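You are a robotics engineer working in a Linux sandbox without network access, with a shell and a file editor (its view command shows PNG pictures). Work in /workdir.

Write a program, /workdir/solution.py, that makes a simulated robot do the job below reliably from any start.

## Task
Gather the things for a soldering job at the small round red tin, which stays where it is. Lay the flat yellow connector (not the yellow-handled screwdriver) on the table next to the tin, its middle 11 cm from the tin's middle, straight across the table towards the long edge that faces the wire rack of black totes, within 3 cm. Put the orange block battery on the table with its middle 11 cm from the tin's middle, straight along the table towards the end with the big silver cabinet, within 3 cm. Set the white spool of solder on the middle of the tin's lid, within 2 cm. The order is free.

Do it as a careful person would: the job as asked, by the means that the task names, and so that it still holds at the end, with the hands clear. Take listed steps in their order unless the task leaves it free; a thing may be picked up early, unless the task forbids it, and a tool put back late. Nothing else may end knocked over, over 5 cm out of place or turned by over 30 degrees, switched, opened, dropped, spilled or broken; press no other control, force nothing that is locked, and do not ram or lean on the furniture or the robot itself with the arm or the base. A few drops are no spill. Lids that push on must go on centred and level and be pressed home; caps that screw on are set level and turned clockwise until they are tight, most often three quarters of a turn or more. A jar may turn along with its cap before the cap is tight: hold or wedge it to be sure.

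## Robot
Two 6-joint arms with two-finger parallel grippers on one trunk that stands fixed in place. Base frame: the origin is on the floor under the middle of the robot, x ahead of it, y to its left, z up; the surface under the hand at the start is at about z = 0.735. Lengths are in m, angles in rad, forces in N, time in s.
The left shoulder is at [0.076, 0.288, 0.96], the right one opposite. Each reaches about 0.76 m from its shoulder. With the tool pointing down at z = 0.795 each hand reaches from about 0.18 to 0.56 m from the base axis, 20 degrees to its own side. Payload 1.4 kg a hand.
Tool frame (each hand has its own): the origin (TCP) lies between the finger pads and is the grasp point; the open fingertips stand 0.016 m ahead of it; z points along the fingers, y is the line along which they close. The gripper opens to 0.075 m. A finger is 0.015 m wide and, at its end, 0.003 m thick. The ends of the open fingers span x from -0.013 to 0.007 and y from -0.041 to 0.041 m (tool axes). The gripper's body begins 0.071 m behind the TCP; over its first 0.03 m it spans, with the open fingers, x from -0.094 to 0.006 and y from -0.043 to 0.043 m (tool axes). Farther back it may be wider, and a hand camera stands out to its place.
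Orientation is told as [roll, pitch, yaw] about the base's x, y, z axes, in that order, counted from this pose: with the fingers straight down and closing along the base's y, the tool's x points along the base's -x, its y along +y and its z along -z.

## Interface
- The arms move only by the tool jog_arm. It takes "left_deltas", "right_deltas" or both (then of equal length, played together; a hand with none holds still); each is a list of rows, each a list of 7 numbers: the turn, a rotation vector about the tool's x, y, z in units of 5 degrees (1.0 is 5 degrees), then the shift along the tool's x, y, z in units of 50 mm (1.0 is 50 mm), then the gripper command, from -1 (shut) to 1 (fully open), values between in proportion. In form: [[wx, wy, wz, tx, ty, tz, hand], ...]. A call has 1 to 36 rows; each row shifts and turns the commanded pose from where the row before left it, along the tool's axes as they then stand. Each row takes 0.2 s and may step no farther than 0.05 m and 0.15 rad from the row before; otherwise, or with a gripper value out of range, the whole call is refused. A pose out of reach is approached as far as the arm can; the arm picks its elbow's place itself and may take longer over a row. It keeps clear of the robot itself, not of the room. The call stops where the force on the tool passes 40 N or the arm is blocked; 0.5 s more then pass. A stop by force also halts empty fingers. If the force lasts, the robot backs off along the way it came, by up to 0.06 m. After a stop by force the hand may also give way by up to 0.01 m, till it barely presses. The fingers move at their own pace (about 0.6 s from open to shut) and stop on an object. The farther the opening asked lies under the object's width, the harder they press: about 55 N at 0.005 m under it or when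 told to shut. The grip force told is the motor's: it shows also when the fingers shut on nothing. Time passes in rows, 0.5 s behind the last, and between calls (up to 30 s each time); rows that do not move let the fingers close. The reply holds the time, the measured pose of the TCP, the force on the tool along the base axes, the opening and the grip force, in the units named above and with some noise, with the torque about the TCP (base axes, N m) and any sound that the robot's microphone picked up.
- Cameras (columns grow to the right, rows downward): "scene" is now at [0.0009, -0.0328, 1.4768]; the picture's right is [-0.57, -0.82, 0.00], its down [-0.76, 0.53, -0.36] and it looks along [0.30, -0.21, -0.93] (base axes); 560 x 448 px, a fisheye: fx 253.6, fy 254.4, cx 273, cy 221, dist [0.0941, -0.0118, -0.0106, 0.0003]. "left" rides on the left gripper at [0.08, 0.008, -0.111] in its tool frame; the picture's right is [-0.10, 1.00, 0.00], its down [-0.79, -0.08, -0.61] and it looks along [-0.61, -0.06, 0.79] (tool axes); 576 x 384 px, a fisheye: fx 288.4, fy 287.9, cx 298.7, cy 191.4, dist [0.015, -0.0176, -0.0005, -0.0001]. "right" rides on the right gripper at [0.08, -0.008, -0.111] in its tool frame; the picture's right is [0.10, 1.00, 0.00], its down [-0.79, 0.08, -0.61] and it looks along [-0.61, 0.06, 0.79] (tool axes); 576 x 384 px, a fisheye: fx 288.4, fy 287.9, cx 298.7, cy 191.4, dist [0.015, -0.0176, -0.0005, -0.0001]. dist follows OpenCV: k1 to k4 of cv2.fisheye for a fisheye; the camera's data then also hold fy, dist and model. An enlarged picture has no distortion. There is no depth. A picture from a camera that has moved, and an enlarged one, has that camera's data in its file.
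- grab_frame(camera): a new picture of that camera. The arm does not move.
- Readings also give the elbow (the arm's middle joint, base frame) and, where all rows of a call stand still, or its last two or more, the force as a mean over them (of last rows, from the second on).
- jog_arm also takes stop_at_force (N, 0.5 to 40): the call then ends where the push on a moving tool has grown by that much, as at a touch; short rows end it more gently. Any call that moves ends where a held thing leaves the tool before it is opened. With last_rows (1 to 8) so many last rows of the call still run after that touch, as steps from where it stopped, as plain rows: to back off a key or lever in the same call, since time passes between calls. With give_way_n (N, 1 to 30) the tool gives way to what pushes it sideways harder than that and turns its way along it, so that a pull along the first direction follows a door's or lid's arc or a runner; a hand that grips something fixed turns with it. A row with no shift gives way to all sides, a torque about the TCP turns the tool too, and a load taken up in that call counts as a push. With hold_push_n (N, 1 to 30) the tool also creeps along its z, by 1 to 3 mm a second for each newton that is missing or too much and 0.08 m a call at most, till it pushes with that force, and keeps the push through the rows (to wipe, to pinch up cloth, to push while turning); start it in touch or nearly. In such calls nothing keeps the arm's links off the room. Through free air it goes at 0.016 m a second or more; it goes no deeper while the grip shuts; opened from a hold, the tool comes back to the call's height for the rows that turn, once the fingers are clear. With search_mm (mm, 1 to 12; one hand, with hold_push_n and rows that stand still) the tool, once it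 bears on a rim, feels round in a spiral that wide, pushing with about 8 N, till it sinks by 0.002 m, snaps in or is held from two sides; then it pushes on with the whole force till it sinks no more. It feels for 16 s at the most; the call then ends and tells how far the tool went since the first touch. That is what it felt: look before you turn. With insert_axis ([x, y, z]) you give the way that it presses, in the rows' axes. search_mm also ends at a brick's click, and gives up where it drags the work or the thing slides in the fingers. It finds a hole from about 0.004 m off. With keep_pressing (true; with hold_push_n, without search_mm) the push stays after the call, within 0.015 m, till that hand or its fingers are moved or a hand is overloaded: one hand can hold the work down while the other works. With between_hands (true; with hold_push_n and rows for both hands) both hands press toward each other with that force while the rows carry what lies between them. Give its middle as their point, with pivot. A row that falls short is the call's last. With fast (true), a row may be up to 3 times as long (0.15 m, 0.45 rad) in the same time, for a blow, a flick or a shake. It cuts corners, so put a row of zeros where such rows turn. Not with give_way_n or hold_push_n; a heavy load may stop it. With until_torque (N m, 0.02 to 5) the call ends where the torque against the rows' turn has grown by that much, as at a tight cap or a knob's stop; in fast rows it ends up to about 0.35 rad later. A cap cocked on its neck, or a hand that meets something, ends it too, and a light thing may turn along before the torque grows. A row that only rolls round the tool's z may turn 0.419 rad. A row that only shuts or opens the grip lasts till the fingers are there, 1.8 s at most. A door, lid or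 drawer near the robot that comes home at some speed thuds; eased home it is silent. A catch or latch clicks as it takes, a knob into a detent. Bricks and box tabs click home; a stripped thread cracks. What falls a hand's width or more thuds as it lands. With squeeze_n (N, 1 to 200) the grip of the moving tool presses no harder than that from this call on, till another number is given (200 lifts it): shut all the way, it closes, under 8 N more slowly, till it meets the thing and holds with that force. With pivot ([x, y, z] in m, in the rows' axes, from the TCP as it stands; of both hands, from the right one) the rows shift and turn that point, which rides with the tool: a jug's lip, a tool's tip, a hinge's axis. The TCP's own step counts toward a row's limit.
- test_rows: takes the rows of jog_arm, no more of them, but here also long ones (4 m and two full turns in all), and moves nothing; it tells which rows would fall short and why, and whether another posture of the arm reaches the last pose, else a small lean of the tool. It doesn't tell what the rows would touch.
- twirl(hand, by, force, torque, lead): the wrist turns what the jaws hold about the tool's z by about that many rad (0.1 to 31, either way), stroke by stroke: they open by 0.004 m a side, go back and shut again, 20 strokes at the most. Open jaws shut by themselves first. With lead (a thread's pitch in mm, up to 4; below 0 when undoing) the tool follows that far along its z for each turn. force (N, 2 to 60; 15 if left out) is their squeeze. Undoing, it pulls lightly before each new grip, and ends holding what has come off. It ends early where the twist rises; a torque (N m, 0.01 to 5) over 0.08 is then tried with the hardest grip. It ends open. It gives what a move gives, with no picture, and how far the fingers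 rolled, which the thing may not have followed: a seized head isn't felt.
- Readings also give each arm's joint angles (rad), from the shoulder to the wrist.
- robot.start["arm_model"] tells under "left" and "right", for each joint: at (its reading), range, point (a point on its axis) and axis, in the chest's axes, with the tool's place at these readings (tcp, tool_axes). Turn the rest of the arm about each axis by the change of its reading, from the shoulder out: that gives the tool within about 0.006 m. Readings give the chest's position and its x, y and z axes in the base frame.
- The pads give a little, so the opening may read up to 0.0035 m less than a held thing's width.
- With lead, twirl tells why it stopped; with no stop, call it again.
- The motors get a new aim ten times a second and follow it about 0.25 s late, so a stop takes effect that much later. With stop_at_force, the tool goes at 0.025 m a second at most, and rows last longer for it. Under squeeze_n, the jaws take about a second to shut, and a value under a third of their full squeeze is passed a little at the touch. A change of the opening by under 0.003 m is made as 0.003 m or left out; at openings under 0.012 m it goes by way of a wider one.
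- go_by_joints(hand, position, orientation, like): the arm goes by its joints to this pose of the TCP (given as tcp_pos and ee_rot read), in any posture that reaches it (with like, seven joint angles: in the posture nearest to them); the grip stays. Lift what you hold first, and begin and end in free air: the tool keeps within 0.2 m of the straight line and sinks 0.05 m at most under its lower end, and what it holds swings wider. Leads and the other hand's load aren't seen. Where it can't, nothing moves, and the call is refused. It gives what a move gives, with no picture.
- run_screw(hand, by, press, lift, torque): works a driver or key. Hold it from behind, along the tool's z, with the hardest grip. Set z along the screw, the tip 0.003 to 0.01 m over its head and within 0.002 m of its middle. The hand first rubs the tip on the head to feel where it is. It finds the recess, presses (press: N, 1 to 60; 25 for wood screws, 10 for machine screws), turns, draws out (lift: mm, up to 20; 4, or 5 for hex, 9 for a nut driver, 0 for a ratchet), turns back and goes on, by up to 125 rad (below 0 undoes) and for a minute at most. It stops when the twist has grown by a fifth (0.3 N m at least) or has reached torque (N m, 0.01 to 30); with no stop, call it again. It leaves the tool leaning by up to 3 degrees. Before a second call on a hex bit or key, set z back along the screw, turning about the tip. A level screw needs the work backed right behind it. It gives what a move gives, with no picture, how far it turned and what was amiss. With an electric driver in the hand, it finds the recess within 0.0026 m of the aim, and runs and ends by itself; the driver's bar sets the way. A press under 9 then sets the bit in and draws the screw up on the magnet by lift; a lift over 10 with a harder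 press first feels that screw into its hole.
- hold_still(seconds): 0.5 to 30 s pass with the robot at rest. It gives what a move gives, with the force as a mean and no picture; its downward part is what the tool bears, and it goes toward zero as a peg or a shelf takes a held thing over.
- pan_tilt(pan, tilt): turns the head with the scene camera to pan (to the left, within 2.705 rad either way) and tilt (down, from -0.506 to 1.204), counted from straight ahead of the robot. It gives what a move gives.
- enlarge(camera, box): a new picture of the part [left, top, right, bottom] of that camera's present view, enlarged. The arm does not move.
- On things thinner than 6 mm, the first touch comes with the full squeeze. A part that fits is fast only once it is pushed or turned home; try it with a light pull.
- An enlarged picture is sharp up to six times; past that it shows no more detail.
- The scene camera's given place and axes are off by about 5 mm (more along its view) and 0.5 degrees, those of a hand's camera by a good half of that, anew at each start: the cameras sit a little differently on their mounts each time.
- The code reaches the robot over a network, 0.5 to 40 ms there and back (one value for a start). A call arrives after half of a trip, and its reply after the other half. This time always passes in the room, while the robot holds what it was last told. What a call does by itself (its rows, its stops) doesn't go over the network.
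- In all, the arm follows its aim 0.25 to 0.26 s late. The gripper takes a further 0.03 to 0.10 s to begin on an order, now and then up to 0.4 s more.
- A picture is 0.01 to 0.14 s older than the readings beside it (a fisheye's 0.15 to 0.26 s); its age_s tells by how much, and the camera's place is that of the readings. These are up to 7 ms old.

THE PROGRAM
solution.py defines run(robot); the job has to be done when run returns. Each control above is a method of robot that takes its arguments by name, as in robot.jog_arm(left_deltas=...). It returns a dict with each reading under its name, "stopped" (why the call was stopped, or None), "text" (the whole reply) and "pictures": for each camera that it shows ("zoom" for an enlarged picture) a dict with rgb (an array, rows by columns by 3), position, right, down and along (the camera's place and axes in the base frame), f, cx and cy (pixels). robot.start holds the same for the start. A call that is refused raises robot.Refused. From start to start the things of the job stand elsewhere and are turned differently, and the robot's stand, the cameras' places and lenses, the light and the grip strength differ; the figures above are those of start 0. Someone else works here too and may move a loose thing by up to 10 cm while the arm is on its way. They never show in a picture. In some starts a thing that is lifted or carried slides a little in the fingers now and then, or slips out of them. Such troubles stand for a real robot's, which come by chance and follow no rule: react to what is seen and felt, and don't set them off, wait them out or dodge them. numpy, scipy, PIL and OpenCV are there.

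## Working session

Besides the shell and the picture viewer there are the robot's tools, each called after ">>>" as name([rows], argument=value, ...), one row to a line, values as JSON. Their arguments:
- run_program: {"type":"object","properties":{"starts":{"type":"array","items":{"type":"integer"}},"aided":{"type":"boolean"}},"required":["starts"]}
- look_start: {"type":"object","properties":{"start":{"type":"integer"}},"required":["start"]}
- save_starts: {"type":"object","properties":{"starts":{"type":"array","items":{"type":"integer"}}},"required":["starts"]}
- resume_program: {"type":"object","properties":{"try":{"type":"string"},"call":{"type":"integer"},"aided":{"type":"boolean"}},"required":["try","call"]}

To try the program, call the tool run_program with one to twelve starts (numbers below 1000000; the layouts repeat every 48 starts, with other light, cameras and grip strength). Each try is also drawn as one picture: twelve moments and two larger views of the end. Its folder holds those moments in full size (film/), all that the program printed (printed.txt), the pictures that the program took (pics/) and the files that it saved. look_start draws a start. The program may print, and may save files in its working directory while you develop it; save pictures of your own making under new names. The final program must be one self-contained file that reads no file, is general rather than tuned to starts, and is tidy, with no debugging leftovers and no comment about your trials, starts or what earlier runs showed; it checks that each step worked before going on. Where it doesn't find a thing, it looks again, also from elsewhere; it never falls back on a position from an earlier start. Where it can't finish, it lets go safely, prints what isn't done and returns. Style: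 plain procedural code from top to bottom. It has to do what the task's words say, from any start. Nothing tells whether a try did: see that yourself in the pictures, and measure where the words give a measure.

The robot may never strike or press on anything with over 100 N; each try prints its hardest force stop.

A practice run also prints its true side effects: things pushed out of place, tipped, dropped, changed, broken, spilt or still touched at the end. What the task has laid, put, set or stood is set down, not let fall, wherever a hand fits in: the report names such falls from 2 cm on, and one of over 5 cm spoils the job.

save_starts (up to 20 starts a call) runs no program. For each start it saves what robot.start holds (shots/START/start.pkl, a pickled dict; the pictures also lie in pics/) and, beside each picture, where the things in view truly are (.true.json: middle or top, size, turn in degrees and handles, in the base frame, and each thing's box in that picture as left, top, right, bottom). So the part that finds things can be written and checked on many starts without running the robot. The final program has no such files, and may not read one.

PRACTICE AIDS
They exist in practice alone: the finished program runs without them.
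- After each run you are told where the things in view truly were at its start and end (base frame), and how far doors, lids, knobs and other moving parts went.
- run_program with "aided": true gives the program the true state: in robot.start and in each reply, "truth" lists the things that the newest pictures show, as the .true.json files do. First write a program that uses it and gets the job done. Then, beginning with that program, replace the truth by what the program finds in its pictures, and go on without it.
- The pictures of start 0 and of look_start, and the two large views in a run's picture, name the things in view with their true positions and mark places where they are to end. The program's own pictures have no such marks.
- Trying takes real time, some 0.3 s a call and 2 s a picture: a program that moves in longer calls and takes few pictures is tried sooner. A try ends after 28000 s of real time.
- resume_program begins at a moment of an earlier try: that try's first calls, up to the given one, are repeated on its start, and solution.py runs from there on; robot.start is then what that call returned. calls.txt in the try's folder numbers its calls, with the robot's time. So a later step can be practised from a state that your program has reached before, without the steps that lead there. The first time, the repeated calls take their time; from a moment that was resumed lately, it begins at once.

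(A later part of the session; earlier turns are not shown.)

```bash
cd /workdir && cat src/f_job.py src/z_dev.py; cat build.py nt.sh res.py
```

```text
# ---------------------------------------------- looking with the hand's camera

GOOD_FIT = 0.45


def hand_close_up(cell, hand, thing, radius):
    """A close picture of where a thing should be, or None if that is out of the camera's view."""
    camera = hand_camera(cell, hand)
    return enlarged(cell, hand, camera, thing.middle, radius) if in_view(camera, thing.middle, 20) else None


def close_outlines(close, thing, within, hidden):
    found = outlines(close, thing.kind, thing.middle, within, hidden)
    return found + (edge_outlines(close, thing, hidden) if thing.kind in ("spool", "battery") else [])


def hand_fit(sights, pivot, doubt, start):
    """The hand's shift and turn and the loose thing's slide that explain these (outline, thing) pairs."""
    def corrected(values):
        turn = matrix(values[3:6])
        return [(SimpleNamespace(**{**vars(outline), "rim": outline.rim @ turn.T,
                                    "camera": moved_camera(outline.camera, values[:3], turn, pivot)}),
                 thing if thing.kind == "tin" else shifted(thing, values[6:])) for outline, thing in sights]

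    spread = np.array([0.011] * 3 + [3.3 * DEGREE] * 3 + [0.005, 0.005, 8 * DEGREE]) * doubt
    values = best_fit(lambda trial: [rim_gaps(outline.camera["position"], outline.rim, thing)
                                     for outline, thing in corrected(trial)], spread, start)
    draw_fit(corrected(values))  #dev
    score = min(match(*sight, strictness=2 * doubt ** 2) for sight in corrected(values))
    return SimpleNamespace(sights=sights, values=values, score=score - (length(values / spread) / 5) ** 4)


def best_sight(found, thing, pivot, doubt):
    """The best fit of a thing to one of these outlines, or None. From afar a battery's turn can be mistaken."""
    turns = [0, np.pi / 2] if thing.kind == "battery" and upright(thing) and doubt == 1 else [0]
    fits = []
    for outline, turn in product(found, turns):
        guess = shifted(thing, [0, 0, turn])
        offset = guess.middle - outline.camera["position"]
        for shift in np.zeros(3), offset - length(offset) * likeliest_ray(outline, guess):
            fits.append(hand_fit([(outline, guess)], pivot, doubt, np.r_[shift, np.zeros(6)]))
    say('  saw', thing.kind, *[(round(float(f.score), 2), f.sights[0][0].shows, f.values * UNITS) for f in sorted(fits, key=lambda f: -f.score)[:1]], level=1)  #dev
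    return max(fits, key=lambda fit: fit.score, default=None)


def sight_of(cell, hand, thing, doubt):
    """Look at a thing with the hand's camera. Gives a fit or None, and whether the thing should have shown."""
    close = hand_close_up(cell, hand, thing, 0.07)
    if close is None:
        return None, False
    pivot, camera, best = true_pose(cell, hand)[0], close, None
    for _ in range(2):
        hidden = behind_arms(cell, close) | behind_others(cell, camera, thing.kind, thing.middle)
        keep_sight(close, thing, hidden, 0.03, true_pose(cell, hand))  #dev
        fit = best_sight(close_outlines(close, thing, 0.045, hidden), thing, pivot, doubt)
        if fit and fit.score > (best.score if best else GOOD_FIT):
            best = fit
        if not fit or not 0.1 < fit.score < 0.85:
            break
        # What stands in front of the thing shifts along with it.
        camera = moved_camera(close, fit.values[:3], matrix(fit.values[3:6]), pivot)
    return best, share(hidden, silhouette(camera, shape_of(thing))) < 0.4


def correct_hand(cell, hand, kinds, doubt, settling=0.5):
    """Correct the hand's error, and a loose thing's place, by what its camera sees.

    Tells whether the first of the things is as expected: seen or, on a later look, hidden.
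    """
    cell.readings = cell.robot.hold_still(seconds=settling)
    best, in_sight = sight_of(cell, hand, cell.things[kinds[0]], doubt)
    if not best:
        say('  unseen', kinds[0], 'in sight' if in_sight else 'hidden', level=1)  #dev
        return doubt < 1 and not in_sight
    other = sight_of(cell, hand, cell.things[kinds[1]], doubt)[0] if kinds[1:] else None
    if other:
        start = np.r_[other.values[:6], best.values[6:] + np.r_[(other.values - best.values)[:2], 0]]
        both = hand_fit(best.sights + other.sights, true_pose(cell, hand)[0], doubt, start)
        say('  both', round(both.score, 2), both.values * UNITS, level=1)  #dev
        if both.score < 0.2 and min(best.score, other.score) > 0.8:
            return False
        best = both if both.score > GOOD_FIT else best
    thing, (shift, turn) = best.sights[0][1], cell.error[hand]
    cell.error[hand] = shift + best.values[:3], matrix(best.values[3:6]) @ turn
    cell.things[thing.kind] = thing if thing.kind == "tin" else shifted(thing, best.values[6:])
    say('  error', cell.error[hand][0] * 1000, vector(cell.error[hand][1]) / DEGREE, level=1)  #dev
    return True


def measured_hold(cell, hand, hold):
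    """The hold as the hand's camera shows it; a thing may have turned or slid in the fingers."""
    cell.readings = cell.robot.hold_still(seconds=0.5)
    pose = true_pose(cell, hand)
    close = hand_close_up(cell, hand, held_thing(hold, pose), 0.06)
    if close is None:
        return hold

    def slid(values):
        turn = matrix(values[3:])
        return new_thing(hold.kind, PAD + values[:3] + turn @ (hold.middle - PAD), turn @ hold.axes)

    # The fingers tend to square a thing up, and it may swing about the line between them.
    line = hold.axes[:, np.abs(hold.axes[1]).argmax()]
    squared = np.r_[0, 0, 0, np.cross(line, [0, np.sign(line[1]), 0]) * (hold.kind not in ROUND)]
    guesses = [np.zeros(6), squared] + [np.r_[0, 0, 0, 0, swing * DEGREE, 0] for swing in (-15, 15)]
    spread = np.array([0.006, 0.003, 0.006, 6 * DEGREE, 8 * DEGREE, 6 * DEGREE])
    best, best_score = hold, GOOD_FIT - 0.05
    keep_sight(close, held_thing(hold, pose), behind_arms(cell, close), 0.02, pose)  #dev
    for outline, guess in product(close_outlines(close, held_thing(hold, pose), 0.035, behind_arms(cell, close)), guesses):
        values = guess + best_fit(lambda trial: [rim_gaps(close["position"], outline.rim,
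                                                          held_thing(slid(guess + trial), pose))], spread)
        score = match(outline, held_thing(slid(values), pose), 1.0) - 0.08 * min(length(values / spread), 3)
        draw_fit([(outline, held_thing(slid(values), pose))])  #dev
        say('  hold', round(score, 2), values * UNITS[:6], level=1)  #dev
        if score > best_score:
            best, best_score = slid(values), score
    say('  held at', describe(cell, held_thing(best, pose)), true_height(held_thing(best, pose)), round(best_score, 2), level=1)  #dev
    return best


# ------------------------------------------------------------ moving a thing

def holding(cell, hand):
    return cell.opening[hand] == 0 and grip_width(cell, hand) > 0.008


def check_grip(cell, hand, kind):
    if not holding(cell, hand):
        raise Setback(f"the {kind} is not in the fingers")


def reach_for(cell, plan):
    """Bring the open fingers round a thing, looking on the way. The plan is renewed at the first look."""
    hand, kind = plan.hand, plan.hold.kind

    def station(back):
        return backed(cell, hand, pose_on(cell.things[kind], plan.hold), back)

    def look(kinds, doubt):
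        if not any(correct_hand(cell, hand, kinds, doubt, settling) for settling in (0.5, 3.0)):
            raise Setback(f"the {kind} is not where it was")

    travel(cell, hand, way_in(cell, hand, station(FAR_LOOK)))
    look([kind, "tin"], 1)
    renewed = best_plan(cell, cell.things[kind], plan.spot, [hand], true_pose(cell, hand)[1])
    if renewed is None:
        raise Setback(f"there is no room to grip the {kind}")
    plan.grip, plan.hold, plan.opening = renewed.grip, renewed.hold, renewed.opening
    if miss_of(cell, hand, station(FAR_LOOK)) > 0.03:
        travel(cell, hand, [joints_at(cell, hand, station(FAR_LOOK))], 0.02)
        look([kind, "tin"], 0.7)
    set_opening(cell, hand, plan.opening)
    ease(cell, hand, station(NEAR_LOOK), 0.004)
    look([kind, "tin"], 0.5)
    ease(cell, hand, station(0.025), 0.004)
    ease(cell, hand, station(0), 0.003)
    look([kind], 0.4)
    ease(cell, hand, station(0), 0.003)


def pick_up(cell, plan):
    hand, kind = plan.hand, plan.hold.kind
    plan.grip = true_pose(cell, hand)
    plan.hold = hold_of(cell.things[kind], plan.grip)
    set_opening(cell, hand, 0)
    say('  grip', grip_width(cell, hand), cell.readings[hand + '_grasp_force'], level=1)  #dev
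    check_grip(cell, hand, kind)
    lift(cell, hand, 0.04)
    check_grip(cell, hand, kind)


def carry(cell, hand, hold, end):
    """Carry the held thing till it is over its place at this TCP pose."""
    over, cost = best_carry(cell, hand, hold, true_pose(cell, hand), end)
    if not np.isfinite(cost):
        raise Setback(f"there is no way to carry the {hold.kind}")
    travel(cell, hand, [joints_at(cell, hand, pose) for pose in over], 0.02)
    check_grip(cell, hand, hold.kind)


def deliver(cell, plan):
    """Carry the held thing to its spot and lower it till it rests there."""
    hand, kind = plan.hand, plan.hold.kind

    def placing():
        plan.hold = measured_hold(cell, hand, plan.hold)
        end, cost = best_placing(cell, hand, plan.hold, plan.spot, plan.opening, true_pose(cell, hand))
        say('  placing', round(cost, 2), tell_pose(end), level=1)  #dev
        if not np.isfinite(cost):
            raise Setback(f"there is no room to set the {kind} down")
        return end

    end = placing()
    carry(cell, hand, plan.hold, end)
    cell.things[kind] = held_thing(plan.hold, true_pose(cell, hand))
    correct_hand(cell, hand, ["tin"], 0.7)
    end = placing()
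    ease(cell, hand, raised(cell, hand, end, 0.04), 0.005)
    ease(cell, hand, raised(cell, hand, end, 0.018), 0.003)
    touched = sink(cell, hand, 0.06)
    check_grip(cell, hand, kind)
    say('  touch', (true_pose(cell, hand)[0] - end[0]) * 1000, level=1)  #dev
    if not touched:
        raise Setback(f"the {kind} found nothing to rest on")


def put_back(cell, plan):
    """Lower the held thing where it came from or, if the way there is blocked, where it is."""
    with suppress(Setback):
        carry(cell, plan.hand, plan.hold, plan.grip)
        ease(cell, plan.hand, raised(cell, plan.hand, plan.grip, 0.03), 0.005)
    with suppress(Setback):
        if holding(cell, plan.hand):
            sink(cell, plan.hand, 0.25)


def withdraw(cell, plan):
    """Let go, and take the hand up and away."""
    hand = plan.hand
    with suppress(Setback):
        if holding(cell, hand):
            cell.things[plan.hold.kind] = held_thing(plan.hold, true_pose(cell, hand))
            set_opening(cell, hand, plan.opening)
        lift(cell, hand, 0.08)
    cell.opening[hand] = WIDEST
    park(cell, hand)


def move_thing(cell, plan):
    """Try to move a thing as planned. Either way, the hand ends empty and parked."""
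    try:
        reach_for(cell, plan)
        pick_up(cell, plan)
        deliver(cell, plan)
    except Setback as setback:
        print(f"Setback: {setback}.")
        say('SETBACK', setback)  #dev
        cell.failed.append(plan)
        if holding(cell, plan.hand):
            put_back(cell, plan)
    withdraw(cell, plan)


# ------------------------------------------------------------------- the job

TOLERANCE = {"connector": 0.03, "battery": 0.03, "spool": 0.02}
MARGIN = 0.008
MOST_MOVES = 16


def spot_for(cell, kind):
    """The point that a thing is to rest on. Seen from the table, the cabinet is to the right of the rack."""
    under_tin = np.r_[cell.things["tin"].middle[:2], TABLE]
    return under_tin + {"connector": BESIDE_TIN * cell.toward_rack,
                        "battery": BESIDE_TIN * np.cross(cell.toward_rack, UP),
                        "spool": SIZE["tin"][2] * UP}[kind]


def in_place(cell, kind, margin):
    if kind not in cell.things or "tin" not in cell.things:
        return False
    thing = cell.things[kind]
    foot = thing.middle - extent(thing, UP) / 2 * UP
    say('  off', kind, (foot - spot_for(cell, kind)) * 1000, level=1)  #dev
    return length(foot - spot_for(cell, kind)) < TOLERANCE[kind] - margin


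def next_plan(cell, kinds):
    """The easiest move. If no thing can go straight to its spot, one goes part of the way.

    The spool could be knocked off the tin, so it goes last unless it is in the way or the others keep failing.
    """
    others = [kind for kind in kinds if kind != "spool" and sum(plan.hold.kind == kind for plan in cell.failed) < 4]
    crowded = [place for kind in others for place in (cell.things[kind].middle, spot_for(cell, kind))]
    in_the_way = "spool" in kinds and any(apart(cell.things["spool"].middle, place) < 0.09 for place in crowded)
    for part, group in product((1.0, 0.5, 0.3, 0.7), (kinds if in_the_way else others, kinds)):
        plans = []
        for kind in group:
            thing, spot = cell.things[kind], spot_for(cell, kind)
            if part < 1:
                spot = np.r_[(thing.middle + part * (spot - thing.middle))[:2], TABLE]
            plan = best_plan(cell, thing, spot, SIDE)
            if plan and plan.cost < 2:
                return plan
            plans += [plan] if plan else []
        if plans:
            return min(plans, key=lambda plan: plan.cost)
    return None


def get_bearings(cell):
    """Clear the head's view, and find the tin and which way the table lies."""
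    for hand in sorted(SIDE, key=lambda hand: abs(cell.command[hand][0][1])):
        swing_in(cell, hand)
        park(cell, hand)
    if survey(cell, ["tin"]):
        raise Setback("the tin was not found")
    ahead = bearing_of(cell.things["tin"].middle)
    cell.home_pan = ahead - np.copysign(STEREO_PAN / 2, ahead)
    cell.toward_rack = find_rack(cell)


def gather(cell):
    """Look, and move one thing, till the look shows all of them well within their tolerance."""
    for moves in range(MOST_MOVES + 1):
        if "tin" in survey(cell, SIZE):
            raise Setback("the tin was not found")
        kinds = [kind for kind in TOLERANCE if kind in cell.things and not in_place(cell, kind, MARGIN)]
        if not kinds or moves == MOST_MOVES:
            return
        map_clutter(cell)
        plan = next_plan(cell, kinds)
        if plan is None:
            raise Setback(f"there is no safe way to move the {' or the '.join(kinds)}")
        move_thing(cell, plan)


def run(robot):
    cell = new_cell(robot)
    try:
        get_bearings(cell)
        gather(cell)
    except (Setback, robot.Refused) as setback:
        print(f"Stopped: {setback}.")
        say('STOPPED', setback)  #dev
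    undone = [kind for kind in TOLERANCE if cell.toward_rack is None or not in_place(cell, kind, 0)]
    print(f"Not done: {', '.join(undone)}." if undone else "The connector, the battery and the spool are in place.")


# ---- development only
import pickle, time, traceback
np.set_printoptions(precision=1, suppress=True, linewidth=200)
NAME = {'tin': 'flux tin lid', 'spool': 'solder spool', 'battery': 'block battery', 'connector': 'thermocouple connector'}
TRUTH = {}
NOTES = []
VERBOSE = 0
SHOWN = [0]
LOG = []


def say(*a, level=0):
    line = f"[{len(LOG)}] " + ' '.join(str(np.array(x) if isinstance(x, list) and x and isinstance(x[0], float) else x) for x in a)
    NOTES.append(line)
    if level <= VERBOSE - 1:
        print(line)


def describe(cell, thing):
    o = f"{thing.middle * 1000} yaw {bearing_of(thing.axes[:, 0] if upright(thing) else thing.axes[:, 2]) / DEGREE:.0f} {'' if upright(thing) else 'LYING'}"
    t = TRUTH.get(NAME[thing.kind])
    if t:
        o += f" err {(thing.middle - t['centre'])[:2] * 1000} trueyaw {t['yaw']}"
    return o


def show(name, rgb, *masks):
    im = rgb.copy()
    for m, c in zip(masks, [(255, 0, 255), (0, 0, 255), (0, 255, 0)]):
        im[m] = 0.5 * im[m] + 0.5 * np.array(c)
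    SHOWN[0] += 1
    cv2.imwrite(f'dbg_{SHOWN[0]:02d}_{name}.jpg', im[..., ::-1])


def show_heights(h):
    im = cv2.applyColorMap(np.clip(h / 0.08 * 255, 0, 255).astype(np.uint8), cv2.COLORMAP_TURBO)[::-1, ::-1, ::-1]
    show('heights', cv2.resize(im, None, fx=3, fy=3, interpolation=cv2.INTER_NEAREST))


UNITS = np.array([1000] * 3 + [1 / DEGREE] * 3 + [1000, 1000, 1 / DEGREE])
FITS = []


def tell_pose(pose):
    p, R = pose
    head = np.arctan2(-R[0, 1], R[1, 1]); z = turned('z', -head) @ R[:, 2]
    return f"{p * 1000} head {head / DEGREE:.0f} tilt {np.arctan2(z[0], np.hypot(z[1], z[2])) / DEGREE:.0f} bank {np.arcsin(R[2, 1]) / DEGREE:.0f}"


def tell_plan(cell, thing, plan):
    pose = pose_on(thing, plan.hold); h = plan.hand
    g = [gaps(cell, carried(pose, pts), [thing.kind]) for pts in (hand_points(h), both_fingers(plan.opening))]
    low = carried(pose, hand_points(h))[:, 2].min() - TABLE
    pad = (pose[0] + pose[1] @ PAD - thing.middle) @ thing.axes
    return (f"{h} cost {plan.cost:.1f} (place {plan.note[0]:.1f}) {tell_pose(pose)} pad {pad * 1000} open {plan.opening * 1000:.0f} gaps {np.array(g + [low]) * 1000}"
            f" spare {joints_for(h, *as_read(cell, h, pose))[1] * 1000:.0f} -> {tell_pose(plan.note[1])}")


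def true_height(thing):
    t = TRUTH.get(NAME[thing.kind])
    return f"dz {(thing.middle[2] - t['centre'][2]) * 1000:.1f} tilt {np.arccos(min(1, abs(thing.axes[2, 2]))) / DEGREE:.0f} truetilt {t.get('tilt')}" if t else ''


def draw_fit(sights):
    for ol, th in sights:
        sc = match(ol, th); key = (len(LOG), th.kind)
        if FITS and FITS[-1][0] == key:
            if FITS[-1][1] >= sc:
                continue
            FITS.pop()
        im = ol.camera['rgb'].copy(); im[ol.hidden] = im[ol.hidden] * .7 + np.array([0, 0, 70])
        for part in shape_of(th):
            cv2.polylines(im, [cv2.convexHull(to_pixels(ol.camera, part).round().astype(np.int32))], True, (255, 0, 255), 1)
        for p in to_pixels(ol.camera, ol.camera['position'] + ol.rim):
            cv2.circle(im, tuple(map(int, p.round())), 2, (0, 255, 0), -1)
        im = cv2.resize(im, (320, 320), interpolation=cv2.INTER_AREA)
        cv2.putText(im, f'{len(LOG)} {sc:.2f}', (5, 20), 0, .6, (255, 255, 0), 2)
        FITS.append((key, sc, im))


SIGHTS = []


def keep_sight(camera, thing, hidden, within, pose):
    c = {k: v for k, v in camera.items() if k != 'rgb'}
    SIGHTS.append((len(LOG), c, cv2.imencode('.png', camera['rgb'])[1], vars(thing).copy(), np.packbits(hidden), within, pose, dict(TRUTH)))


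def save_fits():
    pickle.dump(SIGHTS, open('sights.pkl', 'wb'))
    if FITS:
        o = np.zeros((320 * ((len(FITS) + 5) // 6), 320 * 6, 3), np.uint8)
        for k, f in enumerate(FITS):
            o[k // 6 * 320:k // 6 * 320 + 320, k % 6 * 320:k % 6 * 320 + 320] = f[2]
        cv2.imwrite('fits.jpg', o[..., ::-1])


class Log:
    def __init__(s, robot):
        s.r = robot; s.start = robot.start; s.Refused = robot.Refused
        s.keep('start', {}, robot.start)

    def keep(s, n, k, r):
        for t in r.get('truth', []) or []:
            TRUTH[t['name']] = t
        r = dict(r); r['pictures'] = {c: {a: b for a, b in p.items() if a != 'rgb'} for c, p in (r.get('pictures') or {}).items()}
        LOG.append((n, k, r))

    def __getattr__(s, n):
        f = getattr(s.r, n)

        def g(**k):
            r = f(**k); s.keep(n, k, r)
            return r
        return g


plain_run = globals().get('run')


def run(robot):
    try:
        plain_run(Log(robot))
    except Exception:
        NOTES.append(traceback.format_exc()); print(traceback.format_exc()[-900:])
    finally:
        save_fits()
        pickle.dump(LOG, open('log.pkl', 'wb'))
        open('notes.txt', 'w').write('\n'.join(NOTES) + '\n')
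import glob,sys,re
mode=sys.argv[1] if len(sys.argv)>1 else 'dev'
src=''.join(open(f).read() for f in sorted(glob.glob('/workdir/src/[a-y]_*.py')))
if mode=='final':
    src=''.join(l for l in src.splitlines(True) if not l.rstrip().endswith('#dev'))
else:
    for f in sys.argv[2:]: src+='\n\n'+open(f).read()
    src+=open('/workdir/src/z_dev.py').read()
compile(src,'solution.py','exec')
open('/workdir/solution.py','w').write(src); print(len(src.splitlines()),'lines')
#!/bin/bash
# brief notes of a run
grep -v "   ease\|   down\|park lead\|warp\|  error\|  off \|saw tin 0 \|find scene.* \(1.0\|0.9[0-9]*\)$\|  hold " runs/$1/notes.txt | cut -c1-200
# python res.py RUNPREFIX : errors from the last truths and setbacks
import pickle,sys,glob,numpy as np,re
for d in sorted(glob.glob('runs/'+sys.argv[1]+'*')):
    notes=open(d+'/notes.txt').read().splitlines()
    print(d, len(notes), '|', '; '.join(l[:70] for l in notes if re.search('SETBACK|STOP|Traceback|unseen.*in sight',l)))
```

```bash
cd /workdir && cat src/e_plan.py src/d_survey.py
```

```text
# ----------------------------------------------------------------- planning
#
# A "hold" is a thing as it lies in the tool frame. Costs grow from 0 where
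# there is ample room to infinity where there is too little.

PAD = np.array([-0.004, 0.0, 0.007])
FAR_LOOK, NEAR_LOOK = 0.13, 0.06
CARRY_HEIGHTS = 0.06, 0.09, 0.12, 0.16

# The ways each thing may be left, and what they cost.
ENDS = {"connector": [(np.eye(3), 0), (turned("x", np.pi), 0)],
        "spool": [(np.eye(3), 0), (turned("x", np.pi), 0)],
        "battery": [(np.eye(3), 0)] + [(turned("y", np.pi / 2) @ turned("z", face * np.pi / 2), 10) for face in range(4)]}


def shortfall(value, least, ample):
    return np.where(value < least, np.inf, (np.maximum(ample - value, 0) / (ample - least)) ** 2)


def hold_of(thing, pose):
    position, axes = pose
    return new_thing(thing.kind, np.einsum("...i,...ij->...j", thing.middle - position, axes),
                     np.swapaxes(axes, -1, -2) @ thing.axes)


def held_thing(hold, pose):
    position, axes = pose
    return new_thing(hold.kind, position + axes @ hold.middle, axes @ hold.axes)


def pose_on(thing, hold):
    """The TCP pose that has this hold on a thing."""
    axes = thing.axes @ hold.axes.T
    return thing.middle - axes @ hold.middle, axes


def gaps(cell, points, without, body=True):
    """How near each set of points comes to the clutter, the other things and the robot's body."""
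    index = np.moveaxis((points - cell.clutter.corner) / VOXEL, -1, 0)
    found = [ndimage.map_coordinates(cell.clutter.distance, index, order=1, mode="nearest") - VOXEL / 2]
    found += [thing_distance(points, thing) for thing in cell.things.values() if thing.kind not in without]
    found += [box_distance(points, middle, np.eye(3), size) - 0.008 for middle, size in BODY if body]
    return np.min(found, axis=(0, -1))


def reach_cost(cell, hand, pose):
    joints, spare = joints_for(hand, *as_read(cell, hand, pose))
    margin = np.minimum(joints - LOWEST, HIGHEST - joints).min(-1)
    twisted = (joints[..., 5] - np.pi / 2) ** 2 + joints[..., 6] ** 2
    return shortfall(spare, 0.0018, 0.04) + shortfall(spare, 0.0018, 0.008) + shortfall(margin, 0.03, 0.2) + 0.15 * twisted


def table_cost(hand, pose):
    position, axes = pose
    body, tips = ((axes[..., 2, :] @ points.T).min(-1) + position[..., 2] - TABLE
                  for points in (hand_points(hand), both_fingers(0.045)))
    return 3 * shortfall(body, 0.003, 0.025) + 0.5 * shortfall(tips, 0.0, 0.007)


def room_cost(cell, hand, pose, opening, kind, doubt=0.0):
    """For how near the hand and the arm, give or take a doubt, come to anything but the thing of this kind."""
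    links = pose_for(hand, joints_at(cell, hand, pose))[2]
    body, fingers = (gaps(cell, carried(pose, points), [kind]) - doubt
                     for points in (hand_points(hand), both_fingers(opening)))
    return (4 * shortfall(body, 0.0, 0.03) + 3 * shortfall(fingers, 0.0, 0.02)
            + 6 * shortfall(np.minimum(body, fingers), 0.0, 0.01)
            + 2 * shortfall(gaps(cell, links, [kind], body=False) - doubt, 0.035, 0.065))


def column_cost(cell, hand, pose, opening, kind, backs=()):
    """For the room at these poses, above them, and drawn back from them; the hand is surer of its place lower down."""
    stations = [(raised(cell, hand, pose, rise), 0) for rise in (0, 0.025, 0.055, 0.11)]
    stations += [(backed(cell, hand, pose, back), 0.3 * max(back - NEAR_LOOK, 0)) for back in backs]
    reached = np.isfinite([reach_cost(cell, hand, station) for station, _ in stations]).all(0)
    room = np.max([room_cost(cell, hand, station, opening, kind, doubt) for station, doubt in stations], 0)
    return np.where(reached, room, np.inf)


def turning_cost(axes, other):
    """From 0 to 1 as two orientations differ."""
    return np.sqrt(np.maximum(3 - (axes * other).sum((-1, -2)), 0)) / 2


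def grips_for(thing):
    """TCP poses and openings that grip a thing, and what each costs for being askew or off the middle."""
    if thing.kind in ROUND and upright(thing):
        faces = np.arange(36) * np.pi / 18
    else:
        lines = [axis for axis in thing.axes.T if abs(axis[2]) < 0.5 and extent(thing, axis) < 0.06]
        faces = [bearing_of(line) + turn for line in lines for turn in (np.pi / 2, -np.pi / 2)]
    skews, banks, slides, margins = {
        "connector": (range(-24, 25, 8), range(-20, 21, 10), np.linspace(-0.9, 0.9, 13), [0.028, 0.017]),
        "battery": ([-10, 0, 10], [0], [-0.4, 0, 0.4], [0.03, 0.018]),
        "spool": ([0], [0], [0], [0.03])}[thing.kind]
    rises = [0.002, 0.005, 0.008] + [0.012] * int(extent(thing, UP) > 0.03)
    face, skew, bank, tilt, slide, rise, margin = np.array(list(product(
        faces, skews, banks, range(-48, 63, 3), slides, rises, margins))).T
    axes = tool_axes(face + skew * DEGREE, tilt * DEGREE, bank * DEGREE)
    pad = thing.middle + (slide * extent(thing, level(face)) / 2)[:, None] * level(face) + rise[:, None] * UP
    width = extent(thing, level(face + np.pi / 2))
    cost = ((skew / 22) ** 2 + (bank / 16) ** 2 + ((tilt - 15) / 80) ** 2 + 0.8 * slide ** 2 + 3 * slide ** 8
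            + (rise / 0.015) ** 2 + 3 * width)
    return (pad - axes @ PAD, axes), np.minimum(width + margin, WIDEST), cost


def placings(cell, hand, hold, spot, count, leans):
    """TCP poses that set held things down on a spot, turned many ways, and their costs for reach and table."""
    ends, costs, lean = zip(*[(turned("z", 2 * np.pi * yaw / count) @ rest, cost + (lean / 7) ** 2, lean)
                              for rest, cost in ENDS[hold.kind] for yaw in range(count) for lean in leans])
    middle, own = hold.middle[..., None, :], hold.axes[..., None, :, :]
    axes = np.array(ends) @ np.swapaxes(own, -1, -2) @ turned("y", np.array(lean) * DEGREE)
    height = extent(new_thing(hold.kind, spot, axes @ own), UP)
    pose = spot + height[..., None] / 2 * UP - (axes @ middle[..., None])[..., 0], axes
    return pose, costs + reach_cost(cell, hand, pose) + table_cost(hand, pose)


def best_placing(cell, hand, hold, spot, opening, start):
    """The best TCP pose to set a held thing down on a spot, coming from a pose, and its cost."""
    leans = [0, -4, 4, -8, 8, -14, 14] if hold.kind == "connector" else [0, -3, 3]
    pose, cost = placings(cell, hand, hold, spot, 36, leans)
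    cost = cost + turning_cost(pose[1], start[1])
    best = np.argsort(cost)[:100]
    pose, cost = picked(pose, best), cost[best]
    beside = [hold.kind] + ["tin"] * int(spot[2] > TABLE)
    cost = cost + column_cost(cell, hand, pose, opening, hold.kind)
    cost = cost + 3 * shortfall(gaps(cell, carried(pose, surface(hold)), beside), 0.002, 0.02)
    return picked(pose, cost.argmin()), cost.min()


def best_carry(cell, hand, hold, start, end):
    """The poses over the start and the end between which a thing is best carried, and the cost."""
    options = []
    for height in CARRY_HEIGHTS:
        bottoms = [carried(pose, surface(hold))[:, 2].min() for pose in (start, end)]
        over = [raised(cell, hand, pose, max(TABLE + height - bottom, least))
                for pose, bottom, least in zip((start, end), bottoms, (0, 0.045))]
        path = joint_path(hand, *(joints_for(hand, *pose)[0] for pose in over))
        load = carried(path, surface(hold))
        cost = (room_cost(cell, hand, path, extent(hold, np.eye(3)[1]), hold.kind, 0.004) + table_cost(hand, path)
                + 4 * shortfall(np.minimum(gaps(cell, load, [hold.kind]), load[..., 2].min(-1) - TABLE), 0.008, 0.04))
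        options.append((over, cost.max() + 6 * height))
    return min(options, key=lambda option: option[1])


def best_grips(cell, hand, thing, spot, facing):
    """The most promising grips of a hand for moving a thing to a spot: their cost, pose and opening."""
    pose, opening, cost = grips_for(thing)
    cost = cost + reach_cost(cell, hand, pose) + table_cost(hand, pose)
    if facing is not None:
        cost = cost + 2 * turning_cost(pose[1], facing)
    for failed in cell.failed:
        if failed.hand == hand and failed.hold.kind == thing.kind:
            unlike = turning_cost(pose[1], failed.grip[1]) / 0.1 + length(pose[0] - failed.grip[0]) / 0.02
            cost = cost + 2 / (1 + unlike ** 2)

    keep = np.argsort(cost)[:np.clip(np.isfinite(cost).sum(), 1, 8000)]
    pose, opening, cost = picked(pose, keep), opening[keep], cost[keep]
    cost = cost + shortfall(thing_distance(carried(pose, both_fingers(opening)), thing).min(-1), 0.004, 0.014)
    onward = placings(cell, hand, hold_of(thing, pose), spot, 12, [0])[1].min(-1)

    keep = np.argsort(cost + onward + room_cost(cell, hand, pose, opening, thing.kind))[:600]
    pose, opening, cost, onward = picked(pose, keep), opening[keep], cost[keep], onward[keep]
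    cost = cost + column_cost(cell, hand, pose, opening, thing.kind, np.linspace(0.02, FAR_LOOK, 6))
    return [(cost[i], picked(pose, i), opening[i]) for i in np.argsort(cost + onward)[np.arange(15) ** 2 % len(cost)]
            if np.isfinite(cost[i] + onward[i])]


def best_plan(cell, thing, spot, hands, facing=None):
    """The best way to move a thing to a spot, or None. With facing, grips near those tool axes are preferred."""
    best = None
    for hand in hands:
        for cost, pose, opening in best_grips(cell, hand, thing, spot, facing):
            if best and cost > best.cost:
                continue
            hold = hold_of(thing, pose)
            end, placing_cost = best_placing(cell, hand, hold, spot, opening, pose)
            path = joint_path(hand, *way_in(cell, hand, backed(cell, hand, pose, FAR_LOOK)))
            cost = cost + placing_cost + room_cost(cell, hand, path, WIDEST, None, 0.02).max()
            if cost < (best.cost if best else np.inf):
                cost = cost + best_carry(cell, hand, hold, pose, end)[1]
            if cost < (best.cost if best else np.inf):
                best = SimpleNamespace(hand=hand, grip=pose, hold=hold, opening=opening, spot=spot, cost=cost)
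                best.note = (placing_cost, end)  #dev
    say('plan', thing.kind, best and tell_plan(cell, thing, best))  #dev
    return best


# ------------------------------------------------------- finding the things

HEAD_TILT = 0.85
STEREO_PAN = 1.2
VOXEL, GRID, TALLEST = 0.005, 260, 0.27


def head_view(cell, pan, tilt=HEAD_TILT):
    cell.readings = cell.robot.pan_tilt(pan=float(np.clip(pan, -2.7, 2.7)), tilt=tilt)
    return cell.robot.grab_frame(camera="scene")["pictures"]["scene"]


def hand_camera(cell, hand):
    """The hand's camera as it truly stands now, with its picture from the start."""
    (first, first_axes), (position, axes) = read_pose(cell, hand, cell.robot.start), true_pose(cell, hand)
    return moved_camera(cell.robot.start["pictures"][hand], position - first, axes @ first_axes.T, first)


def truly_placed(cell, name, picture):
    if name == "scene":
        return picture
    return moved_camera(picture, *cell.error[name], read_pose(cell, name)[0])


def enlarged(cell, name, camera, point, radius):
    """A new picture of what lies within a radius of a point."""
    size = np.array(camera["rgb"].shape[1::-1])
    half = np.clip(camera["f"] * radius / length(point - camera["position"]), 46, 150)
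    middle = np.clip(to_pixels(camera, point), half, size - half)
    box = [int(edge) for edge in (*(middle - half), *(middle + half))]
    return truly_placed(cell, name, cell.robot.enlarge(camera=name, box=box)["pictures"]["zoom"])


def behind_plate(camera):
    middle, size = PLATE
    return silhouette(camera, [middle + size * np.array(list(product(*[np.linspace(-0.5, 0.5, 30)] * 2, [0.5])))])


def behind_arms(cell, camera):
    parts = [corners(size) + middle for middle, size in BODY[1:]]
    for hand in SIDE:
        pose = true_pose(cell, hand)
        fingers = [carried(pose, finger_points(grip_width(cell, hand), side)) for side in (1, -1)]
        if length(camera["position"] - pose[0]) < 0.16:
            rail = carried(pose, corners([0.1, 0.09, 0.01]) + [-0.044, 0, -0.073])
            parts += fingers + [rail]
        else:
            links = np.r_[[SHOULDER[hand]], pose_for(hand, joints_at(cell, hand, pose))[2]]
            ball = block([0.08] * 3, 0.04)
            parts += [np.r_[start + ball, end + ball] for start, end in zip(links, links[1:])]
            parts.append(np.concatenate(fingers + [carried(pose, hand_points(hand))]))
    return grown(silhouette(camera, parts), int(0.014 * camera["f"]))


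def behind_robot(cell, camera):
    """Mask of the pixels that the robot may cover."""
    return behind_arms(cell, camera) | grown(behind_plate(camera), int(0.014 * camera["f"]))


def behind_others(cell, camera, kind, place):
    """Mask of the pixels where the plate, another thing or the clutter may hide this place."""
    eye = camera["position"]
    parts = [part for thing in cell.things.values() for part in shape_of(thing)
             if thing.kind != kind and length(thing.middle - eye) < length(place - eye)]
    if cell.clutter:
        tops = cell.clutter.tops
        tops = tops[(apart(tops, eye) < apart(place, eye) - 0.02) & (apart(tops, place) < 0.2)]
        parts += [corners([VOXEL, VOXEL, top[2] - TABLE]) + top - (top[2] - TABLE) / 2 * UP for top in tops]
    return snapped(camera, behind_plate(camera)) | grown(silhouette(camera, parts), int(0.003 * camera["f"]))


def hints(cell, view, kind):
    """Places within reach where a view shows a patch of the thing's colour, the likeliest first."""
    top = top_view([view], np.array([0.3, 0.0, TABLE]), 0.0, 0.0025, 800)
    reachable = np.minimum(*(apart(top["spots"], place) for place in SHOULDER.values())) < 0.9
    free = top["seen"] & reachable & ~grown(behind_robot(cell, top), -3)
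    expected = np.prod(np.sort(SIZE[kind])[1:]) / 0.0025 ** 2
    masks = colour_masks(top["rgb"] * free[..., None], kind)
    likeness, found, places = np.mean(masks, axis=0), [], []
    for mask in masks:
        for patch in patches(grown(grown(mask, -1), 1), 0.06 * expected):
            standing_out = likeness[patch].mean() - likeness[grown(patch, 6) & ~grown(patch, 2)].mean()
            found.append((0.15 * abs(np.log(patch.sum() / expected)) - standing_out, tuple(middle_pixel(patch))))
    for _, pixel in sorted(found):
        place = at_height(top["position"], to_rays(top, pixel), TABLE + 0.02)
        if all(apart(place, other) > 0.04 for other in places):
            places.append(place)
    return places[:12]


def find(cell, name, view, kind):
    """Look for a thing in a view, first where it was last. Tells whether it was found."""
    if kind == "tin" and "spool" in cell.things and cell.things["spool"].middle[2] > TABLE + SIZE["tin"][2]:
        return True  # The spool rests on it and hides it.
    last = [cell.things[kind].middle] if kind in cell.things else []
    best, best_score = None, 0.58
    for place in last + hints(cell, view, kind):
        if best_score > 0.8 or not in_view(view, place):
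            continue
        close = enlarged(cell, name, view, place, 0.1)
        hidden = behind_arms(cell, close) | behind_others(cell, close, kind, place)
        for outline in outlines(close, kind, place, 0.08, hidden):
            fits = [resting_fit(outline, kind, TABLE)]
            if kind == "spool" and "tin" in cell.things:
                score, thing = resting_fit(outline, kind, TABLE + SIZE["tin"][2])
                if thing and apart(thing.middle, cell.things["tin"].middle) < 0.035:
                    fits.append((score, thing))
            for score, thing in fits:
                if score > best_score:
                    best, best_score = thing, score
    say('find', name, kind, best and describe(cell, best), round(best_score, 2), level=1 if best else 0)  #dev
    if best:
        cell.things[kind] = best
    return best is not None


def survey(cell, kinds):
    """Find these things with the head from several sides, then with the hands. Tells which are missing."""
    missing = list(kinds)
    for pan in cell.home_pan, -0.8, 0.8:
        if missing:
            view = head_view(cell, pan)
            missing = [kind for kind in missing if not find(cell, "scene", view, kind)]
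    for hand, turn in product(SIDE, (-1.2, 1.2)):
        if missing:
            bearing = -SIDE[hand] * INWARD
            pose = SHOULDER[hand] + 0.26 * level(bearing) + 0.02 * UP, tool_axes(bearing + turn, 0.0)
            travel(cell, hand, way_in(cell, hand, pose))
            view = cell.robot.grab_frame(camera=hand)["pictures"][hand]
            missing = [kind for kind in missing if not find(cell, hand, view, kind)]
            park(cell, hand)
    for kind in missing:
        cell.things.pop(kind, None)
    return missing


# ----------------------------------------------- the table and its clutter

def bare_table(top, free, tin):
    """Mask of the pixels of a top view that show the bare table: its colour, and no edges."""
    pixel = (top["position"][2] - TABLE) / top["f"]
    shades = cv2.GaussianBlur(np.log(top["rgb"] + np.float32(8)), (0, 0), 1.2)
    shades -= np.median(shades[free & (apart(top["spots"], tin.middle) < 0.25)], axis=0)
    light = shades.mean(-1)
    like = free & (np.abs(shades - light[..., None]).max(-1) < 0.09) & (light > -0.55) & (light < 0.7)
    like &= ndimage.gaussian_gradient_magnitude(light, 1.0) < 0.03
    inner = grown(like, -int(0.007 / pixel))
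    return like & grown(np.any(patches(inner, (0.12 / pixel) ** 2), axis=0), int(0.008 / pixel))


def across_table(cell):
    """The bearing square to the table's long edges, one way or the other."""
    tin = cell.things["tin"]
    top = top_view([head_view(cell, bearing_of(tin.middle))], tin.middle, 0.0, 0.003, 600)
    free = top["seen"] & ~behind_robot(cell, top)
    whole = ndimage.binary_fill_holes(bare_table(top, free, tin))
    edge = top["spots"][whole & ~grown(whole, -1) & grown(free, -4)]
    bearings = np.arange(720) * np.pi / 720
    lines = ((edge - tin.middle) @ level(bearings).T / 0.002 + 1000).astype(int)
    votes = [np.convolve(np.bincount(line), [1, 2, 2, 1]).max() for line in lines.T]
    show('edge', top["rgb"], whole & ~grown(whole, -1) & grown(free, -4), ~free)  #dev
    return bearings[np.argmax(votes)]


def find_rack(cell):
    """The way across the table toward the rack: the side with the totes' yellow lids."""
    across = across_table(cell)
    for tilt in 0.45, 0.15:
        lids = []
        for bearing in across, across - np.pi:
            view = head_view(cell, bearing, tilt)
            hue, strength, value = hue_strength_value(view["rgb"])
            yellow = (hue > 45) & (hue < 70) & (strength > 0.5) & (value > 0.3)
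            lids.append((yellow & (pixel_rays(view) @ level(bearing) > 0.75)).sum())
        say('rack', np.round(across / DEGREE, 1), lids)  #dev
        if max(lids) > 100 + 3 * min(lids):
            return level(across - np.pi * np.argmax(lids))
    raise Setback("the rack of totes was not found")


def aligned(top, other, bare):
    """The other top view's picture, laid onto this one by the grain of the bare table."""
    grains = []
    for rgb in top["rgb"], other["rgb"]:
        light = np.log(rgb.mean(-1, dtype=np.float32) + 20)
        grains.append(np.clip(cv2.GaussianBlur(light, (0, 0), 1.5) - cv2.GaussianBlur(light, (0, 0), 7), -0.02, 0.02))
    likeness = cv2.matchTemplate(np.pad(grains[1] * bare, 20), grains[0] * bare, cv2.TM_CCORR)
    warp = np.eye(3, dtype=np.float32)
    warp[:2, 2] = np.array(cv2.minMaxLoc(likeness)[3]) - 20
    stop = cv2.TERM_CRITERIA_COUNT | cv2.TERM_CRITERIA_EPS, 30, 1e-4
    try:
        warp = cv2.findTransformECC(*grains, warp.copy(), cv2.MOTION_HOMOGRAPHY, stop, bare.astype(np.uint8), 1)[1]
    except cv2.error:
        print("The two views of the table are matched by a shift only.")
    say('warp', warp.ravel(), level=1)  #dev
    return cv2.warpPerspective(other["rgb"], warp, bare.shape[::-1], flags=cv2.INTER_CUBIC | cv2.WARP_INVERSE_MAP)


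def stereo_heights(top, other, bare):
    """For each pixel of a top view, how high over the table the two views put it."""
    pair = [cv2.GaussianBlur(np.clip((np.log(rgb + np.float32(20)) - 3) * 95, 0, 255), (0, 0), 0.7).astype(np.uint8)
            for rgb in (top["rgb"], aligned(top, other, bare))]
    matcher = cv2.StereoSGBM_create(minDisparity=-4, numDisparities=32, blockSize=5, P1=200, P2=2400,
                                    mode=cv2.STEREO_SGBM_MODE_HH)
    depth = top["position"][2] - TABLE
    slip = cv2.medianBlur(np.maximum(matcher.compute(*pair), 0).astype(np.float32), 5) / 16 * depth / top["f"]
    return depth * slip / (apart(top["position"], other["position"]) + slip)


def stereo_scale(cell, top, heights):
    """How the measured heights of the known things compare with their true ones."""
    ratios = []
    for points in map(surface, cell.things.values()):
        tallest = points[:, 2].max()
        face = silhouette(top, [points[points[:, 2] > tallest - 0.003]])
        ratios += [np.median(heights[face]) / (tallest - TABLE)] if face.any() else []
    return np.clip(np.median(ratios), 0.7, 1.3)


def column_heights(top, feet, mask):
    """How tall a column on each foot could be without leaving a mask of the top view."""
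    heights, standing = np.zeros(feet.shape[:2]), np.ones(feet.shape[:2], bool)
    for height in np.arange(0.002, TALLEST, 0.003):
        pixels = to_pixels(top, feet + height * UP).round().astype(int).clip(0, len(mask) - 1)
        standing &= mask[pixels[..., 1], pixels[..., 0]]
        heights[standing] = height
    return heights


def clutter_heights(cell, feet, top, other):
    """The clutter's height on each foot of a grid.

    Small things are measured by stereo. Large ones are too plain for that,
    and are taken to be as tall as they could be.
    """
    eye = top["position"]
    free = top["seen"] & other["seen"] & ~behind_robot(cell, top)
    bare = bare_table(top, free, cell.things["tin"])
    own = grown(silhouette(top, [part for thing in cell.things.values() for part in shape_of(thing)]), 7)
    if "connector" in cell.things:
        grey = hue_strength_value(top["rgb"])[1] < 0.25
        own &= ~(grey & grown(silhouette(top, shape_of(cell.things["connector"])), -2))

    edges = np.percentile(top["spots"][bare] @ cell.toward_rack, [0.1, 99.9])

    def on_table(points):
        return np.abs(points @ cell.toward_rack - edges.mean()) < np.ptp(edges) / 2 - 0.015

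    small = grown(~bare, -3) & free & ~own & on_table(top["spots"])
    rise = stereo_heights(top, other, grown(bare, -8))
    rise = rise[small] / stereo_scale(cell, top, rise)
    points = eye + (top["spots"][small] - eye) * (1 - rise[:, None] / (eye[2] - TABLE))
    index = tuple(((points - feet[0, 0]) / VOXEL).round().astype(int)[:, :2].clip(0, GRID - 1).T)
    heights, support = np.zeros((2, GRID, GRID))
    np.maximum.at(heights, index, rise)
    np.add.at(support, index, 1)
    heights = np.minimum(heights * (support > 5), column_heights(top, feet, grown(~bare, 1)))
    heights = ndimage.median_filter(ndimage.grey_closing(heights, 3), 3)

    large = grown(grown(~bare & ~own, -45), 45)
    in_sight = (column_heights(top, feet, free) > 0) & on_table(feet)
    heights = np.maximum(heights, ndimage.grey_opening(column_heights(top, feet, large) * in_sight, 5))
    heights[heights < 0.008] = 0
    for thing in cell.things.values():
        heights[thing_distance(feet + (thing.middle[2] - TABLE) * UP, thing) < 0.006] = 0
    show('bare', top["rgb"], small, ~free)  #dev
    return heights


def map_clutter(cell):
    """Measure what else stands on the table, and how far each point above the table is from it."""
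    tin = cell.things["tin"].middle
    middle = np.mean([thing.middle for thing in cell.things.values()], axis=0)
    ahead = bearing_of(tin)
    tiles = [middle + 0.24 * level(ahead + (quarter + 0.5) * np.pi / 2) for quarter in range(4)]
    views = []
    for pan in cell.home_pan + np.copysign(STEREO_PAN, ahead - cell.home_pan), cell.home_pan:
        view = head_view(cell, pan)
        views.insert(0, [view] + [enlarged(cell, "scene", view, tile, 0.23) for tile in tiles])
    baseline = bearing_of(views[1][0]["position"] - views[0][0]["position"])
    offsets = (np.stack(np.indices((GRID, GRID)), -1) - GRID / 2) * VOXEL
    feet = np.dstack([tin[:2] + offsets, np.full((GRID, GRID), TABLE)])
    heights = clutter_heights(cell, feet, *(top_view(group, tin, baseline, 0.001, 1300) for group in views))
    solid = (np.arange(0, TALLEST + 0.05, VOXEL) < heights[..., None] + VOXEL / 2) & (heights[..., None] > 0)
    cell.clutter = SimpleNamespace(corner=feet[0, 0], tops=(feet + heights[..., None] * UP)[heights > 0],
                                   distance=ndimage.distance_transform_edt(~solid, VOXEL).astype(np.float32))
    show_heights(heights)  #dev
```

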